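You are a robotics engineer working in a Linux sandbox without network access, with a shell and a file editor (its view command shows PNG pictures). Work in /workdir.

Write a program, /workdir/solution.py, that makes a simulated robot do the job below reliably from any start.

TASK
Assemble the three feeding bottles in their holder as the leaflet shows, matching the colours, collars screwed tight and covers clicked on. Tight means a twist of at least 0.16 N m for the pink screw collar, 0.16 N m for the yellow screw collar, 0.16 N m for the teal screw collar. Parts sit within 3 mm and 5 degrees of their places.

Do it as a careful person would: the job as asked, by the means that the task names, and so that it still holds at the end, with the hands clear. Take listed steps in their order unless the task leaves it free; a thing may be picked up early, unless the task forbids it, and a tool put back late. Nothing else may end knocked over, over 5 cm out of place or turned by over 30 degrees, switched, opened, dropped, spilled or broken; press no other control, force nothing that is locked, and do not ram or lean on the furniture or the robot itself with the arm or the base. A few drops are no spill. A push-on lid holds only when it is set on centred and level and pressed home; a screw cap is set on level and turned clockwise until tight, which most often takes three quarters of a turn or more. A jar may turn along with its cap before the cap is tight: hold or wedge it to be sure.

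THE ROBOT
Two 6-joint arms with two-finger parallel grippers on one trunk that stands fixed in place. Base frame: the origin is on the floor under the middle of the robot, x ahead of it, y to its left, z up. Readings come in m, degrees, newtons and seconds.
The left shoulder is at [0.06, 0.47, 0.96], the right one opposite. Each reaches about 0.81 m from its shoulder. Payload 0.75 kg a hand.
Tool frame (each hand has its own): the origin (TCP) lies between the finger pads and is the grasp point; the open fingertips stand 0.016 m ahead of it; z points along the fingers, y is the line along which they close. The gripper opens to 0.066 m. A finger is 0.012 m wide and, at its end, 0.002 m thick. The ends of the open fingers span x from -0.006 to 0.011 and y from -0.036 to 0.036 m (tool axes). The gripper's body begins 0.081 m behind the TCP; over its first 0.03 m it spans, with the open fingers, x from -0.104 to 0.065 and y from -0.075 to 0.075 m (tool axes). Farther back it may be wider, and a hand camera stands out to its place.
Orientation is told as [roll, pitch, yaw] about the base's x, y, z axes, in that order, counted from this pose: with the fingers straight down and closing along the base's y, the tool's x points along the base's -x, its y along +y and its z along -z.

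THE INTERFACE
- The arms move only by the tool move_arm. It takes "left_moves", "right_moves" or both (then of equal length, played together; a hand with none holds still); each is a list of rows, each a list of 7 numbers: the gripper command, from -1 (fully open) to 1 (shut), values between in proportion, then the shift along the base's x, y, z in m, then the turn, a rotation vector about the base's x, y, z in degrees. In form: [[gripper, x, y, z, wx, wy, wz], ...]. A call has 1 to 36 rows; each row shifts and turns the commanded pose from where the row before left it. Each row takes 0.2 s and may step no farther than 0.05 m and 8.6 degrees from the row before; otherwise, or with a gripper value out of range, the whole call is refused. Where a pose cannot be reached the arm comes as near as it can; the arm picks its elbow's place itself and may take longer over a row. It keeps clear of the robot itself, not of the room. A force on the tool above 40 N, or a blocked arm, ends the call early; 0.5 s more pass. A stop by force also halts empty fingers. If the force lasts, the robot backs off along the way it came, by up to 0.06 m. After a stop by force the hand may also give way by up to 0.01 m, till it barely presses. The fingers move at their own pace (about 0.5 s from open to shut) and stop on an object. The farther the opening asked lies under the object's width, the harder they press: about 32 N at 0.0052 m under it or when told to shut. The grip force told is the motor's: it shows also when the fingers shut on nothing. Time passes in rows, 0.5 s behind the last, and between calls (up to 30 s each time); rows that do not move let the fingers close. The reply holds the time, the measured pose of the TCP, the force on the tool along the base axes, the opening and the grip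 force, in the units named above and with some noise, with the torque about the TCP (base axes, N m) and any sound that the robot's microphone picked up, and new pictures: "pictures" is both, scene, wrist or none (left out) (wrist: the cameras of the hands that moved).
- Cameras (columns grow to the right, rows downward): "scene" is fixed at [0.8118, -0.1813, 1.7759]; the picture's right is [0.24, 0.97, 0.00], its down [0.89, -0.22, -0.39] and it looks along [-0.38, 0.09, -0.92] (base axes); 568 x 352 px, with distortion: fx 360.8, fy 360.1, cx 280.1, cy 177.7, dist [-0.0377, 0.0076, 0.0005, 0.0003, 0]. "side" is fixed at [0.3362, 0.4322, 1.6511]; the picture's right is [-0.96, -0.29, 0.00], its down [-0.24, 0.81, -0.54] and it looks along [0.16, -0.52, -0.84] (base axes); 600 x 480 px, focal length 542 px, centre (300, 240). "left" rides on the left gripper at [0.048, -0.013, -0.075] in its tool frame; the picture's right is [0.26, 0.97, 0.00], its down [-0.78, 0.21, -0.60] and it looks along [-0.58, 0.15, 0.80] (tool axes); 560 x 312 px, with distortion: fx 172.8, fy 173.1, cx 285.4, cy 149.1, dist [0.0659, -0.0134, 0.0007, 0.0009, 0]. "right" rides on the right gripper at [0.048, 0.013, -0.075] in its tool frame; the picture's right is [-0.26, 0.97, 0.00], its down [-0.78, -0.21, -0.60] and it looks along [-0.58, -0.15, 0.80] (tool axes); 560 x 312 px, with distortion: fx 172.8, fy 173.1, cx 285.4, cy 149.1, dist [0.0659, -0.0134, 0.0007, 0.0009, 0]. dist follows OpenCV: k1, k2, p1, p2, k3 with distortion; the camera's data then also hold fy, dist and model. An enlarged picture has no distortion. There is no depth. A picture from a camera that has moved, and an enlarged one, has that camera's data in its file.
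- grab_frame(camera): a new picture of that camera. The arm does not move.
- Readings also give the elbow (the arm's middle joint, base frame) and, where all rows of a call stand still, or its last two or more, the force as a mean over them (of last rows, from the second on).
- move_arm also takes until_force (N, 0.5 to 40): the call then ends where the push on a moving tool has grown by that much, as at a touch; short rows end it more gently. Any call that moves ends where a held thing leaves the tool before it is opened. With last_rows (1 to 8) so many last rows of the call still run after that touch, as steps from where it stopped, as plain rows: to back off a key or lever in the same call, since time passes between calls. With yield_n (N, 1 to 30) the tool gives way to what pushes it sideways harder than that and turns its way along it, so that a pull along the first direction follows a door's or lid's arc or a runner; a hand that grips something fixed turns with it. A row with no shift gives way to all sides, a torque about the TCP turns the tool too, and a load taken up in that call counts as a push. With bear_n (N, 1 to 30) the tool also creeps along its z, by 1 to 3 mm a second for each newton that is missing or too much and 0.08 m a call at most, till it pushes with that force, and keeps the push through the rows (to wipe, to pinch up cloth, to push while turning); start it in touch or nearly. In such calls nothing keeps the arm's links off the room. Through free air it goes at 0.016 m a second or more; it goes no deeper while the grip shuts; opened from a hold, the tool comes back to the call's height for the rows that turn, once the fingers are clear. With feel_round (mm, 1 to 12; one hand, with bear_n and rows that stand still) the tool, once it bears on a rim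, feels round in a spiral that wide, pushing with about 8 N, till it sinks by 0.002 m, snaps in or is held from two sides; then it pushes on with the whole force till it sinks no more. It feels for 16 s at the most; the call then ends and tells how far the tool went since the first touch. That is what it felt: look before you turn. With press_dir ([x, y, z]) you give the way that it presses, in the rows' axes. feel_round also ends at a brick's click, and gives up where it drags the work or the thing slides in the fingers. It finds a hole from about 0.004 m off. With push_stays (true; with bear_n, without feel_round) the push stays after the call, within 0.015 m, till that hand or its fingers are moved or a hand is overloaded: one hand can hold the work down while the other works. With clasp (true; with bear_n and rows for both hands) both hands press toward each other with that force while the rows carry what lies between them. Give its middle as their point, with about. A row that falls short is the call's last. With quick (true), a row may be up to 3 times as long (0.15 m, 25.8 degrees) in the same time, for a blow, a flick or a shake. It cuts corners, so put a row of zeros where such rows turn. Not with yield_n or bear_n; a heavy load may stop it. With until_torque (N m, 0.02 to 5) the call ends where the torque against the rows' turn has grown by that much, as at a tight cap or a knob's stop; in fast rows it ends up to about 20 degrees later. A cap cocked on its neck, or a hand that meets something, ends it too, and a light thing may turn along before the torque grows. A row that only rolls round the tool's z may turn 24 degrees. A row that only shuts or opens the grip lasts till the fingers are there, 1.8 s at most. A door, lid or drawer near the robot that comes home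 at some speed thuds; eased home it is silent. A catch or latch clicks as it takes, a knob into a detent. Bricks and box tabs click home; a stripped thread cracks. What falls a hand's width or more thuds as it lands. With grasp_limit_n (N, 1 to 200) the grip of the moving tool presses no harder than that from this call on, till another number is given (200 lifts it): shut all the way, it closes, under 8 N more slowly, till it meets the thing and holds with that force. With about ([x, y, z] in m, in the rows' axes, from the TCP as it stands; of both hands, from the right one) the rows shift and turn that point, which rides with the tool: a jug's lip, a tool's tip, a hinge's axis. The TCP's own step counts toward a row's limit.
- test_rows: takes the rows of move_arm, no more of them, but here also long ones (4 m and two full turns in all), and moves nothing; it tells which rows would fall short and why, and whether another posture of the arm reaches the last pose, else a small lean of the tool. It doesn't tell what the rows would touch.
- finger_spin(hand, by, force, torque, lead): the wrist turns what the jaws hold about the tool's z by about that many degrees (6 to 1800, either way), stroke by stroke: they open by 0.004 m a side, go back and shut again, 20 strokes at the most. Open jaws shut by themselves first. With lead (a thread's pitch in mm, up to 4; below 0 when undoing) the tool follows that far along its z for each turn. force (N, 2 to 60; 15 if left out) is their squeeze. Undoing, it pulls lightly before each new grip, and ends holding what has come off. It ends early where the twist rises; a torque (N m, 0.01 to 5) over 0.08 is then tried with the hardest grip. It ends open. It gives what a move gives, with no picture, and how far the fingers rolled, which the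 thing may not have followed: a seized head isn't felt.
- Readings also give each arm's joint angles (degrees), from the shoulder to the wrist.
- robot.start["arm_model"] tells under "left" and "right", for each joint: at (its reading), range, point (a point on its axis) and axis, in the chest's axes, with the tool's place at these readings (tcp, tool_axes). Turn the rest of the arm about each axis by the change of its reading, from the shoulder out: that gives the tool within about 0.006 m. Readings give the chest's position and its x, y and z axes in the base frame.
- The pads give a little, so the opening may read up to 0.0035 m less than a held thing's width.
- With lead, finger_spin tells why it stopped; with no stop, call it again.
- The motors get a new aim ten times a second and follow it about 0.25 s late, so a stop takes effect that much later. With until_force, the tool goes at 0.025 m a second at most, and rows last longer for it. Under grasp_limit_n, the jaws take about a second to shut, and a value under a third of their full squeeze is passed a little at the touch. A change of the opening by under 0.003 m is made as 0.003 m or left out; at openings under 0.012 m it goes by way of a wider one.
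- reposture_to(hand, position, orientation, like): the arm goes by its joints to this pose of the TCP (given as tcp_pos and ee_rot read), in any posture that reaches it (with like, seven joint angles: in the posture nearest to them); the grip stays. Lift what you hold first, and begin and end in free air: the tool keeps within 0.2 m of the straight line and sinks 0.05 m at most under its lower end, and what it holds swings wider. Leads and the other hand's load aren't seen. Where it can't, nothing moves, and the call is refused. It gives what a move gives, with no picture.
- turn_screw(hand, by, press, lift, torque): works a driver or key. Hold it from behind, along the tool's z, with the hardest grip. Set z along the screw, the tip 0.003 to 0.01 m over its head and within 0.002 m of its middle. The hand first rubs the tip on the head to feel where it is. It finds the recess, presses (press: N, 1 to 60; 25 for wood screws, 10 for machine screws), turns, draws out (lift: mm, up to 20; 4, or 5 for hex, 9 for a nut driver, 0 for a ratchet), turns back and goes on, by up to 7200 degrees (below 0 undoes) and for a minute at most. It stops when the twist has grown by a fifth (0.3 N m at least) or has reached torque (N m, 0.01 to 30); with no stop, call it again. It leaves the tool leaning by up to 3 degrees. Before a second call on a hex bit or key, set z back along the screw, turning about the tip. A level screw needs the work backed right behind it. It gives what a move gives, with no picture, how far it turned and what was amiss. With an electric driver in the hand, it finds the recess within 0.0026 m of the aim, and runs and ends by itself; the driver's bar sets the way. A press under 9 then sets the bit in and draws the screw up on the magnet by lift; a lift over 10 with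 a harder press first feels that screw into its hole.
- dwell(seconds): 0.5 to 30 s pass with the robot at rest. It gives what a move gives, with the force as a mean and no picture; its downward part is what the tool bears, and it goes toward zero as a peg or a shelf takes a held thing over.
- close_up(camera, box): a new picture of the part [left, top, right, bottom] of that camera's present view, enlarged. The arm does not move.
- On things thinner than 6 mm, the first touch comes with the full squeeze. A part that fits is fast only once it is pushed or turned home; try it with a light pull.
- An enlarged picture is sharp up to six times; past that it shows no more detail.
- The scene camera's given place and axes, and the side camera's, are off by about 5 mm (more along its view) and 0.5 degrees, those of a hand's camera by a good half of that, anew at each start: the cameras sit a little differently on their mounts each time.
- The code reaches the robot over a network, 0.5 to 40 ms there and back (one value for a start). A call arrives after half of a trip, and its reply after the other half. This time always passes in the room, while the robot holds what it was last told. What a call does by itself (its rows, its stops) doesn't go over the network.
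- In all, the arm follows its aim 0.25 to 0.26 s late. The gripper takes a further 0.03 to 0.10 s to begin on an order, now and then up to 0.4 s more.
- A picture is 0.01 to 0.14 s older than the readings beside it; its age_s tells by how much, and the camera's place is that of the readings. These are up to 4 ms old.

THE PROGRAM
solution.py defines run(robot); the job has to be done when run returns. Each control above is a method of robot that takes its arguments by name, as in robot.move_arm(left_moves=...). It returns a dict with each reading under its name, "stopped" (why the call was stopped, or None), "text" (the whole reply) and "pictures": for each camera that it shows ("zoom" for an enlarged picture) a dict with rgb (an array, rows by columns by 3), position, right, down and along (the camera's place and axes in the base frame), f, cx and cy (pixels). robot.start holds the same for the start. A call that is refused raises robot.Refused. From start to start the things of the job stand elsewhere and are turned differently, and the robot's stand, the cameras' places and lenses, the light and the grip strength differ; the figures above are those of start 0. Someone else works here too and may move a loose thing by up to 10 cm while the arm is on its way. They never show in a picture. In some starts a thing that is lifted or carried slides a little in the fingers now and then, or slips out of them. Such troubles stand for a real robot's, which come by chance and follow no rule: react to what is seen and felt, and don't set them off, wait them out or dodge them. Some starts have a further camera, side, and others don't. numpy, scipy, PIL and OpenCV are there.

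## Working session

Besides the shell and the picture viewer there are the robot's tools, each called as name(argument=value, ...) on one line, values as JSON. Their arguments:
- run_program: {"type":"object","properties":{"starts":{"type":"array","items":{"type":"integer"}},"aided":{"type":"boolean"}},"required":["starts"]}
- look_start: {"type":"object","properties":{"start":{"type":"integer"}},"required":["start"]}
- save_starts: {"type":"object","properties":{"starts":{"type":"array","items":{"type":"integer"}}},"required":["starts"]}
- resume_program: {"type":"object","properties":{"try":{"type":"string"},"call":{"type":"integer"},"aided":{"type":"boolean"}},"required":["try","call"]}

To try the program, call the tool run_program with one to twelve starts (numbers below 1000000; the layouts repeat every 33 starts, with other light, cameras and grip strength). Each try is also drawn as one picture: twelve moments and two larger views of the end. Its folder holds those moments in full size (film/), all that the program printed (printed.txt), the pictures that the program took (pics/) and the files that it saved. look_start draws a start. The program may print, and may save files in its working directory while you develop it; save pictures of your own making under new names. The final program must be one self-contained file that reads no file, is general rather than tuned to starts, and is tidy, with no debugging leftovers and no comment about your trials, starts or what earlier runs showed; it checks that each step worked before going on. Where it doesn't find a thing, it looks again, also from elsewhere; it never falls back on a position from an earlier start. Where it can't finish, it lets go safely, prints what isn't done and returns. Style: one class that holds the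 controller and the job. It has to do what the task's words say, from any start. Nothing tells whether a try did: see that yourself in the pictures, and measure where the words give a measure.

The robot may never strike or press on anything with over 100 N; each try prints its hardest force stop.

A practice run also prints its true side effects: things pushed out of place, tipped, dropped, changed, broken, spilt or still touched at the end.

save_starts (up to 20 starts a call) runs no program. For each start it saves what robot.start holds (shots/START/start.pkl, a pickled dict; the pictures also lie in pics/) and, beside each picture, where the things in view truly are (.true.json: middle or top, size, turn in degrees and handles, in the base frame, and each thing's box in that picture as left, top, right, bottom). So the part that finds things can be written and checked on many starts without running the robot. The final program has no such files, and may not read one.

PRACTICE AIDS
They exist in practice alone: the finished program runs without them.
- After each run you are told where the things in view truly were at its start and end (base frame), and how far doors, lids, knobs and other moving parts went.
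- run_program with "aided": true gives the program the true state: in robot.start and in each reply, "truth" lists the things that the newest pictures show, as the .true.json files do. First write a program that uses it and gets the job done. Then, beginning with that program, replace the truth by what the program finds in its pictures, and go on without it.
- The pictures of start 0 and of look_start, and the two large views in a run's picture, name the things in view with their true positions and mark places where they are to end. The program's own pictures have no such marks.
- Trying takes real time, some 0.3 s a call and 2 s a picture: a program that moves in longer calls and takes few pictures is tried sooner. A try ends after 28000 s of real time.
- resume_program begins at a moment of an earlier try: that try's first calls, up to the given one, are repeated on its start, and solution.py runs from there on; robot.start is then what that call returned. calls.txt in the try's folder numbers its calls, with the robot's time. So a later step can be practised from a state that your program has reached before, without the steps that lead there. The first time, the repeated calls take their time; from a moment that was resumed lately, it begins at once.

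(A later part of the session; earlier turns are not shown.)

View /workdir/dev/v/m.png

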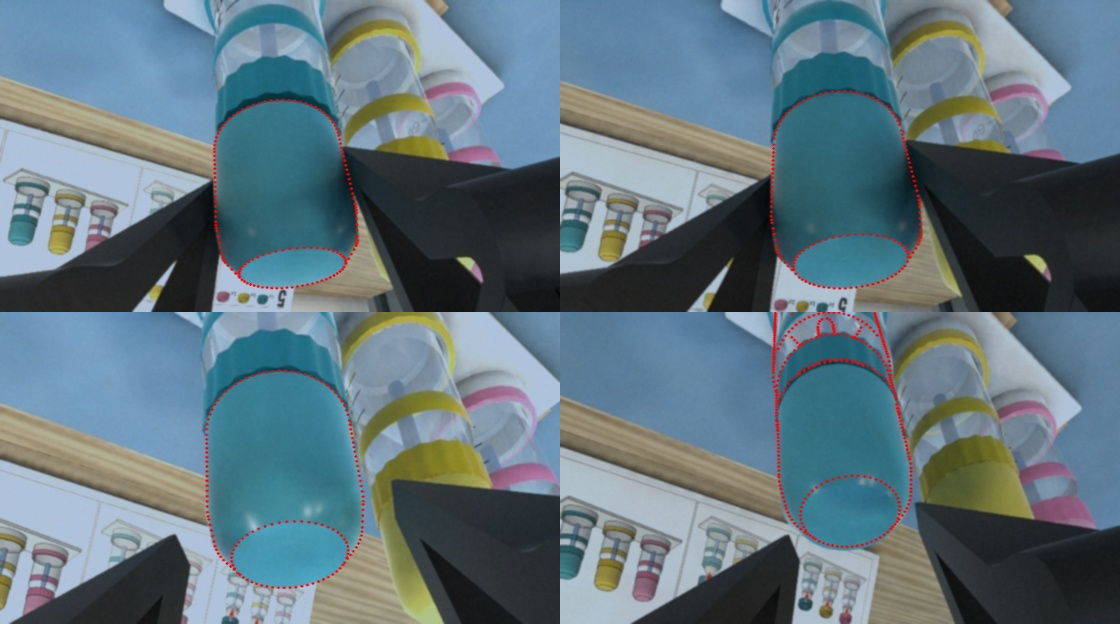

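```bash
cd /workdir; wc -l dev/src/*.py; ls runs | tail -30
```

```text
  125 dev/src/10_geometry.py
   60 dev/src/20_colours.py
  119 dev/src/30_shapes.py
  488 dev/src/40_vision.py
   68 dev/src/50_hand.py
  369 dev/src/60_job.py
  183 dev/src/70_plan.py
  304 dev/src/80_act.py
 1716 total
005_start5
006_start33
006_start36
006_start43
006_start46
006_start62
006_start63
007_start49
007_start52
008_start49
009_start40
009_start41
009_start44
009_start49
010_start40
010_start41
010_start44
010_start49
011_start40
011_start49
012_start40
012_start41
012_start49
013_start49
014_start49
015_start49
016_start49
017_start49
018_start49
019_start49
```

```bash
cd /workdir/dev; cat src/10_geometry.py src/20_colours.py src/30_shapes.py
```

```text
import cv2
import numpy as np
from scipy.optimize import least_squares
from scipy.spatial.transform import Rotation
from types import SimpleNamespace as Record

MM = 1e-3
DEG = np.pi / 180
UP = np.array([0.0, 0.0, 1.0])
HANDS = ("left", "right")
COLOURS = ("pink", "yellow", "teal")
STEPS = ("bottle", "tube", "teat", "collar", "cover")


# ---------------------------------------------------------------- geometry

def norm(v):
    return np.linalg.norm(v, axis=-1)


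def unit(v):
    v = np.asarray(v, float)
    return v / np.maximum(norm(v), 1e-12)[..., None]


def frame(position=(0, 0, 0), rotation=np.eye(3)):
    """4 x 4 pose; both arguments may be stacks."""
    position = np.asarray(position, float)
    T = np.zeros(np.broadcast_shapes(position.shape[:-1], rotation.shape[:-2]) + (4, 4))
    T[..., :3, :3], T[..., :3, 3], T[..., 3, 3] = rotation, position, 1
    return T


def turn(axis, angle):
    """Pose turned about the x (0), y (1) or z (2) axis; the angle may be an array."""
    i, j = (axis + 1) % 3, (axis + 2) % 3
    T = np.tile(np.eye(4), np.shape(angle) + (1, 1))
    T[..., i, i] = T[..., j, j] = np.cos(angle)
    T[..., j, i], T[..., i, j] = np.sin(angle), -np.sin(angle)
    return T


def inverse(T):
    R = np.swapaxes(T[..., :3, :3], -1, -2)
    return frame(-(R @ T[..., :3, 3:])[..., 0], R)


def apply(T, points):
    return points @ T[:3, :3].T + T[:3, 3]


def rotation(vector):
    return Rotation.from_rotvec(vector).as_matrix()


def difference(T, T0):
    """Shift and rotation vector, in world axes, that take T0 to T."""
    return np.r_[T[:3, 3] - T0[:3, 3], Rotation.from_matrix(T[:3, :3] @ T0[:3, :3].T).as_rotvec()]


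def displaced(T, step):
    return frame(T[:3, 3] + step[:3], rotation(step[3:]) @ T[:3, :3])


def axis_frame(position, axis):
    """A pose whose z is the axis."""
    axis = unit(axis)
    x = unit(np.cross([0, 1, 0] if abs(axis[1]) < 0.9 else [1, 0, 0], axis))
    return frame(position, np.c_[x, np.cross(axis, x), axis])


def respun(T, like):
    """Pose T, turned about its own z to lie closest to another pose."""
    M = T[:3, :3].T @ like[:3, :3]
    return T @ turn(2, np.arctan2(M[1, 0] - M[0, 1], M[0, 0] + M[1, 1]))


def angle_between(a, b):
    return np.arccos(np.clip(unit(a) @ unit(b), -1, 1))


# ---------------------------------------------------------------- the arm

UPPER_ARM, FOREARM, HAND_LENGTH = np.array([0.06, 0.0, 0.3]), 0.3, 0.2
JOINT_STIFFNESS = np.array([65, 400, 340, 16, 55, 16])


def forward(q):
    """Tool pose, seen from the shoulder, for joint angles q (..., 6)."""
    q = np.moveaxis(np.asarray(q), -1, 0)
    return (turn(2, q[0]) @ turn(1, q[1]) @ frame(UPPER_ARM) @ turn(1, q[2]) @ frame(UP * FOREARM)
            @ turn(2, q[3]) @ turn(1, q[4]) @ turn(2, q[5]) @ frame(UP * HAND_LENGTH))


def solve_joints(T):
    """Elbow-up joint angles for tool poses seen from the shoulder; NaN where out of reach."""
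    wrist = T[..., :3, 3] - HAND_LENGTH * T[..., :3, 2]
    upper, crook = norm(UPPER_ARM), np.arctan2(UPPER_ARM[0], UPPER_ARM[2])
    cosine = (norm(wrist) ** 2 - upper ** 2 - FOREARM ** 2) / (2 * upper * FOREARM)
    bend = np.arccos(np.where(np.abs(cosine) < 1, cosine, np.nan))
    waist = np.arctan2(wrist[..., 1], wrist[..., 0])
    shoulder = (np.arctan2(norm(wrist[..., :2]), wrist[..., 2]) - crook
                - np.arctan2(FOREARM * np.sin(bend), upper + FOREARM * np.cos(bend)))
    M = turn(1, -shoulder - bend - crook) @ turn(2, -waist) @ T
    return np.stack([waist, shoulder, bend + crook, np.arctan2(M[..., 1, 2], M[..., 0, 2]),
                     np.arccos(np.clip(M[..., 2, 2], -1, 1)), np.arctan2(M[..., 2, 1], -M[..., 2, 0])], -1)


def jacobian_of(q):
    return np.array([difference(T, forward(q)) for T in forward(q + np.eye(6) * 1e-5)]).T / 1e-5


def tool_pose(position, heading, tilt, roll=0.0):
    """Fingers down, then tilted toward the heading; at roll 0 the hand camera is underneath."""
    return frame(position) @ turn(2, heading) @ turn(1, np.pi - tilt) @ turn(2, roll)


def bend(q, force):
    """How far the soft joints must be commanded beyond posture q for the tool to exert a force."""
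    return jacobian_of(q)[:3].T @ force / JOINT_STIFFNESS


def dead_band(q):
    """Half the play that friction leaves between each joint and its command."""
    return np.array([0.08, 0.58 + 1.02 * abs(np.sin(q[1] + 0.2)), 0.25, 0.12, 0.12, 0.08]) * DEG


# ---------------------------------------------------------------- colours

PAINTS = ("any", "other", "mat", "wood", "white", "dark", "glass", "cream", "blue",
          *COLOURS, *("pale " + colour for colour in COLOURS))
PAINT = {name: index for index, name in enumerate(PAINTS)}
MAT_RGB = np.array([95.0, 130.0, 160.0])
# Paint, weight, then mean, spread and correlations of its tint, in a picture balanced on the mat.
TINTS = (
    ("mat", 4, (-0.294, 0.199, -0.02), (0.023, 0.021, 0.12), (-0.19, -0.11, -0.11)),
    ("wood", 4, (0.075, -0.173, 0.07), (0.025, 0.029, 0.15), (-0.44, -0.38, 0.26)),
    ("white", 1.5, (-0.084, 0.078, 0.36), (0.022, 0.022, 0.13), (-0.23, 0.10, -0.14)),
    ("dark", 4, (-0.062, 0.063, -1.31), (0.129, 0.110, 0.28), (-0.79, -0.23, 0.19)),
    ("glass", 1.5, (-0.212, 0.168, 0.02), (0.039, 0.026, 0.13), (-0.54, 0.07, -0.08)),
    ("glass", 0.6, (-0.054, 0.031, 0.06), (0.045, 0.058, 0.13), (-0.79, -0.19, 0.09)),
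    ("cream", 1, (-0.036, -0.028, 0.21), (0.035, 0.035, 0.18), (-0.66, -0.08, 0.09)),
    ("cream", 0.3, (-0.004, -0.068, -0.05), (0.032, 0.038, 0.2), (-0.8, 0, 0)),
    ("blue", 1, (-0.383, 0.376, -0.05), (0.055, 0.048, 0.21), (-0.77, 0.21, -0.40)),
    ("pink", 1, (0.381, 0.282, -0.30), (0.096, 0.039, 0.20), (0.50, -0.33, -0.31)),
    ("pale pink", 1, (0.233, 0.214, -0.01), (0.047, 0.029, 0.24), (0.08, -0.17, -0.44)),
    ("pale pink", 0.3, (0.223, 0.223, 0.13), (0.080, 0.041, 0.12), (0.84, -0.37, -0.40)),
    ("yellow", 1, (0.059, -0.842, 0.03), (0.049, 0.330, 0.20), (-0.74, -0.09, -0.03)),
    ("pale yellow", 1, (0.020, -0.606, 0.23), (0.036, 0.094, 0.20), (-0.58, -0.18, -0.14)),
    ("pale yellow", 0.3, (-0.001, -0.411, 0.38), (0.031, 0.192, 0.10), (-0.56, 0.09, -0.12)),
    ("teal", 1, (-0.911, 0.159, -0.15), (0.277, 0.036, 0.23), (-0.44, 0.17, -0.18)),
    ("pale teal", 1, (-0.675, 0.142, 0.08), (0.057, 0.023, 0.23), (-0.04, -0.30, -0.26)),
    ("pale teal", 0.3, (-0.588, 0.139, 0.17), (0.180, 0.023, 0.11), (-0.60, 0.17, -0.20)),
)
TINT_LOW, TINT_STEP, TINT_COUNT = np.float32([-1.5, -1.5, -2.0]), np.float32([0.0125, 0.0125, 0.14]), (176, 176, 21)


def tint_code(rgb):
    """Row of PAINT_ODDS for each colour: log red/green, log blue/green and log brightness, binned."""
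    red, green, blue = np.moveaxis(np.log((rgb + 8) / 138), -1, 0)
    bins = ((np.stack([red - green, blue - green, green], -1) - TINT_LOW) / TINT_STEP + 0.5).astype(np.int32)
    return np.ravel_multi_index(tuple(np.moveaxis(bins, -1, 0)), TINT_COUNT, mode="clip").astype(np.int32)


def paint_odds():
    """For every tint, the chance that it belongs to each paint."""
    tints = np.indices(TINT_COUNT, np.float32).reshape(3, -1).T * TINT_STEP + TINT_LOW
    odds = np.zeros((len(PAINTS), len(tints)), np.float32)
    for paint, weight, mean, spread, (ab, ac, bc) in TINTS:
        lit = (weight, mean, np.outer(spread, spread) * [[1, ab, ac], [ab, 1, bc], [ac, bc, 1]])
        shaded = (weight / 4, mean - 0.6 * UP, lit[2] * [[1.5, 1.5, 0], [1.5, 1.5, 0], [0, 0, 0]] + np.diag(0.08 * UP))
        for share, middle, covariance in (lit,) if paint in ("dark", "glass", "white") else (lit, shaded):
            root = np.linalg.cholesky(covariance)
            z = (tints - np.float32(middle)) @ np.float32(np.linalg.inv(root).T)
            odds[PAINT[paint]] += share / np.prod(np.diag(root)) * (1 + (z * z).sum(1) / 6) ** -4.5
    odds /= odds.sum(0) + 0.3
    for colour in COLOURS:
        strong, pale = odds[PAINT[colour]], odds[PAINT["pale " + colour]]
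        strong[:], pale[:] = strong + 0.7 * pale, pale + 0.7 * strong
    odds[PAINT["glass"]] += odds[PAINT["white"]]
    odds[PAINT["any"]] = 1
    return odds.T.astype(np.float16)


PAINT_ODDS = paint_odds()


# ---------------------------------------------------------------- shapes

GRAIN = 0.25 * MM
GLASS_FLOOR = (24.5 * MM, 3 * MM)


def lathe(paint, profile, anchor=None):
    """A turned shape from its section: (radius, height[, paint from here on]) in mm, anticlockwise."""
    start = np.array([corner[:2] for corner in profile]) * MM
    end = np.roll(start, -1, 0)
    along = unit(end - start)
    radius, height = start.max(0)
    section = np.zeros((int(height / GRAIN) + 4, int(radius / GRAIN) + 3), np.uint8)
    cv2.fillPoly(section, [np.int32((start / GRAIN + [0, 1]) * 16)], 1, shift=4)
    section[0] = 0
    envelope = np.maximum.accumulate(section[:, ::-1], 1)[:, ::-1]
    field = cv2.distanceTransform(1 - envelope, cv2.DIST_L2, 5) - cv2.distanceTransform(envelope, cv2.DIST_L2, 5)
    opaque = section.copy()
    if paint == "glass":
        band = next(index for index, corner in enumerate(profile) if len(corner) > 2)
        opaque[:] = 0
        opaque[int(start[band, 1] / GRAIN):int(end[band, 1] / GRAIN), -9:-2] = 1
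    skin = [circle(*(a + (b - a) * share), int(1000 * max(a[0], b[0])) + 4)
            for a, b in zip(start, end) if b[1] > a[1]
            for share in np.linspace(0, 1, int(norm(b - a) / 0.008) + 2)]
    return Record(start=start, end=end, along=along, normal=np.c_[along[:, 1], -along[:, 0]],
                  paint=np.array([PAINT[corner[2] if len(corner) > 2 else paint] for corner in profile]),
                  main_paint=PAINT[paint], radius=radius, height=height, section=section, opaque=opaque,
                  field=field * GRAIN, middle=UP * height / 2, anchor=UP * (anchor * MM if anchor else height / 2),
                  skin=np.unique(np.vstack(skin).round(5), axis=0), stencils={})


def circle(radius, height, count):
    angle = np.arange(count) * 2 * np.pi / count
    return np.c_[radius * np.cos(angle), radius * np.sin(angle), np.full(count, height)]


def section_cells(shape, points):
    row = np.clip(points[..., 2] / GRAIN + 1.5, 0, shape.section.shape[0] - 1).astype(int)
    column = np.minimum(np.hypot(points[..., 0], points[..., 1]) / GRAIN + 0.5, shape.section.shape[1] - 1)
    return row, column.astype(int)


def shape_distance(shape, points):
    """Distance of points (in the shape's frame) from its outside; negative within."""
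    radial = np.maximum(np.hypot(points[..., 0], points[..., 1]) - shape.radius, 0)
    axial = np.maximum(np.abs(points[..., 2] - shape.height / 2) - shape.height / 2, 0)
    inner = shape.field[section_cells(shape, points)]
    return np.where(radial + axial > 0, np.hypot(radial + np.maximum(inner, 0), axial), inner)


def box_distance(points, middle, half):
    outside = np.abs(points - middle) - half
    return norm(np.maximum(outside, 0)) + np.minimum(outside.max(-1), 0)


def make_shape(kind, colour):
    if kind == "bottle":
        return lathe("glass", [(0, 0), (22.5, 0), (24.8, 2), (25, 70, colour), (25.1, 82), (23, 89), (18.7, 95),
                               (18.7, 106), (15.6, 106), (15.6, 96), (0, 96)])
    if kind == "tube":
        return lathe("blue", [(0, 0), (2.8, 0), (3.9, 1.2), (3.9, 61), (15.2, 71.2), (15.2, 76.2), (18.1, 76.2),
                              (18.1, 78.8), (12.8, 78.8), (12.8, 87.2), (9.8, 87.2), (9.8, 76), (0, 66)], anchor=76)
    if kind == "teat":
        return lathe("cream", [(13.5, 0), (18.3, 0), (18.3, 2.5), (15.1, 2.5), (15.1, 11), (14, 17), (10.5, 23),
                               (6.5, 27.5), (5.2, 31), (5.9, 36), (5.2, 39.7), (3, 42.3), (0, 43), (0, 28),
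                               (13.5, 14)], anchor=14)
    if kind == "collar":
        return lathe(colour, [(19.7, 0), (23.6, 0), (23.6, 17), (20, 17), (20, 23), (15.75, 23), (15.75, 16.7),
                              (19.7, 16.7)])
    if kind == "cover":
        return lathe("pale " + colour, [(20.5, 0), (23.1, 0), (22.5, 31), (20.6, 41), (15.9, 47), (0, 47), (0, 44),
                                        (20.5, 30)])
    return lathe("white", [(25.3, 0), (30.2, 0), (30.2, 14, colour), (30.7, 14, colour), (30.7, 23.3, colour),
                           (28, 23.3), (25.3, 20.5)])


SHAPES = {(kind, colour): make_shape(kind, colour) for kind in STEPS + ("ring",)
          for colour in ((None,) if kind in ("tube", "teat") else COLOURS)}
# How each kind of part can rest: its usual tilt from upright, and the range on uneven ground (degrees).
# Tilts under 60 degrees need something to lean on.
RESTS = {"bottle": ((0, 0, 0), (90, 81, 99)),
         "tube": ((0, 0, 0), (79, 67, 91), (44, 36, 60), (180, 180, 180)),
         "teat": ((0, 0, 0), (25, 16, 31), (111, 99, 126)),
         "collar": ((0, 0, 0), (20, 14, 26), (90, 90, 90), (180, 180, 180)),
         "cover": ((0, 0, 0), (20, 14, 26), (91, 79, 103), (180, 180, 180))}

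# The work board, from the middle of its mat: boxes as (middle, half size), and the holder's rings.
BOARD_THICKNESS = 0.012
TABLE = (np.array([0.14, 0, -0.012]), np.array([0.345, 0.605, 0]))
BOARD = (np.array([0, 0, -0.006]), np.array([0.16, 0.35, 0.006]))
HOLDER = (np.array([0.025, 0, 0.00375]), np.array([0.042, 0.122, 0.00375]))
JIG = (np.array([0.025, 0, 0.004]), np.array([0.054, 0.134, 0.004]))
RACK = (np.array([0.1, 0.22, 0.021]), np.array([0.016, 0.086, 0.021]))
RING_PLACES = {colour: frame([0.025, 0.08 * (1 - index), 0.009]) for index, colour in enumerate(COLOURS)}
LEAFLET_SIZE, LEAFLET_SLOPE = (0.3, 0.42), 61 * DEG


def ground_height(points, supports):
    """Height of the table, or of the supports on it, under points given in the board's frame."""
    ground = np.full(points.shape[:-1], -BOARD_THICKNESS)
    for middle, half in supports:
        ground[(np.abs(points - middle) < half - 2 * MM)[..., :2].all(-1)] = middle[2] + half[2]
    return ground


def resting_pose(shape, anchor, heading, tilts, board, supports=None):
    """Of these tilts, the one at which the shape lies lowest over the anchor, on the supports or on level ground."""
    poses = frame(anchor) @ turn(2, heading) @ turn(1, np.asarray(tilts) * DEG) @ frame(-shape.anchor)
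    local = inverse(board) @ poses
    points = shape.skin @ np.swapaxes(local[:, :3, :3], 1, 2) + local[:, None, :3, 3]
    if supports is None:
        ground = ground_height(apply(inverse(board), anchor), (BOARD, JIG))
    else:
        ground = ground_height(points, supports)
    poses[:, 2, 3] += (ground - points[..., 2]).max(1)
    return poses[np.argmin(poses[:, 2, 3] + poses[:, 2, 2] * 0.8 * shape.anchor[2])]
```

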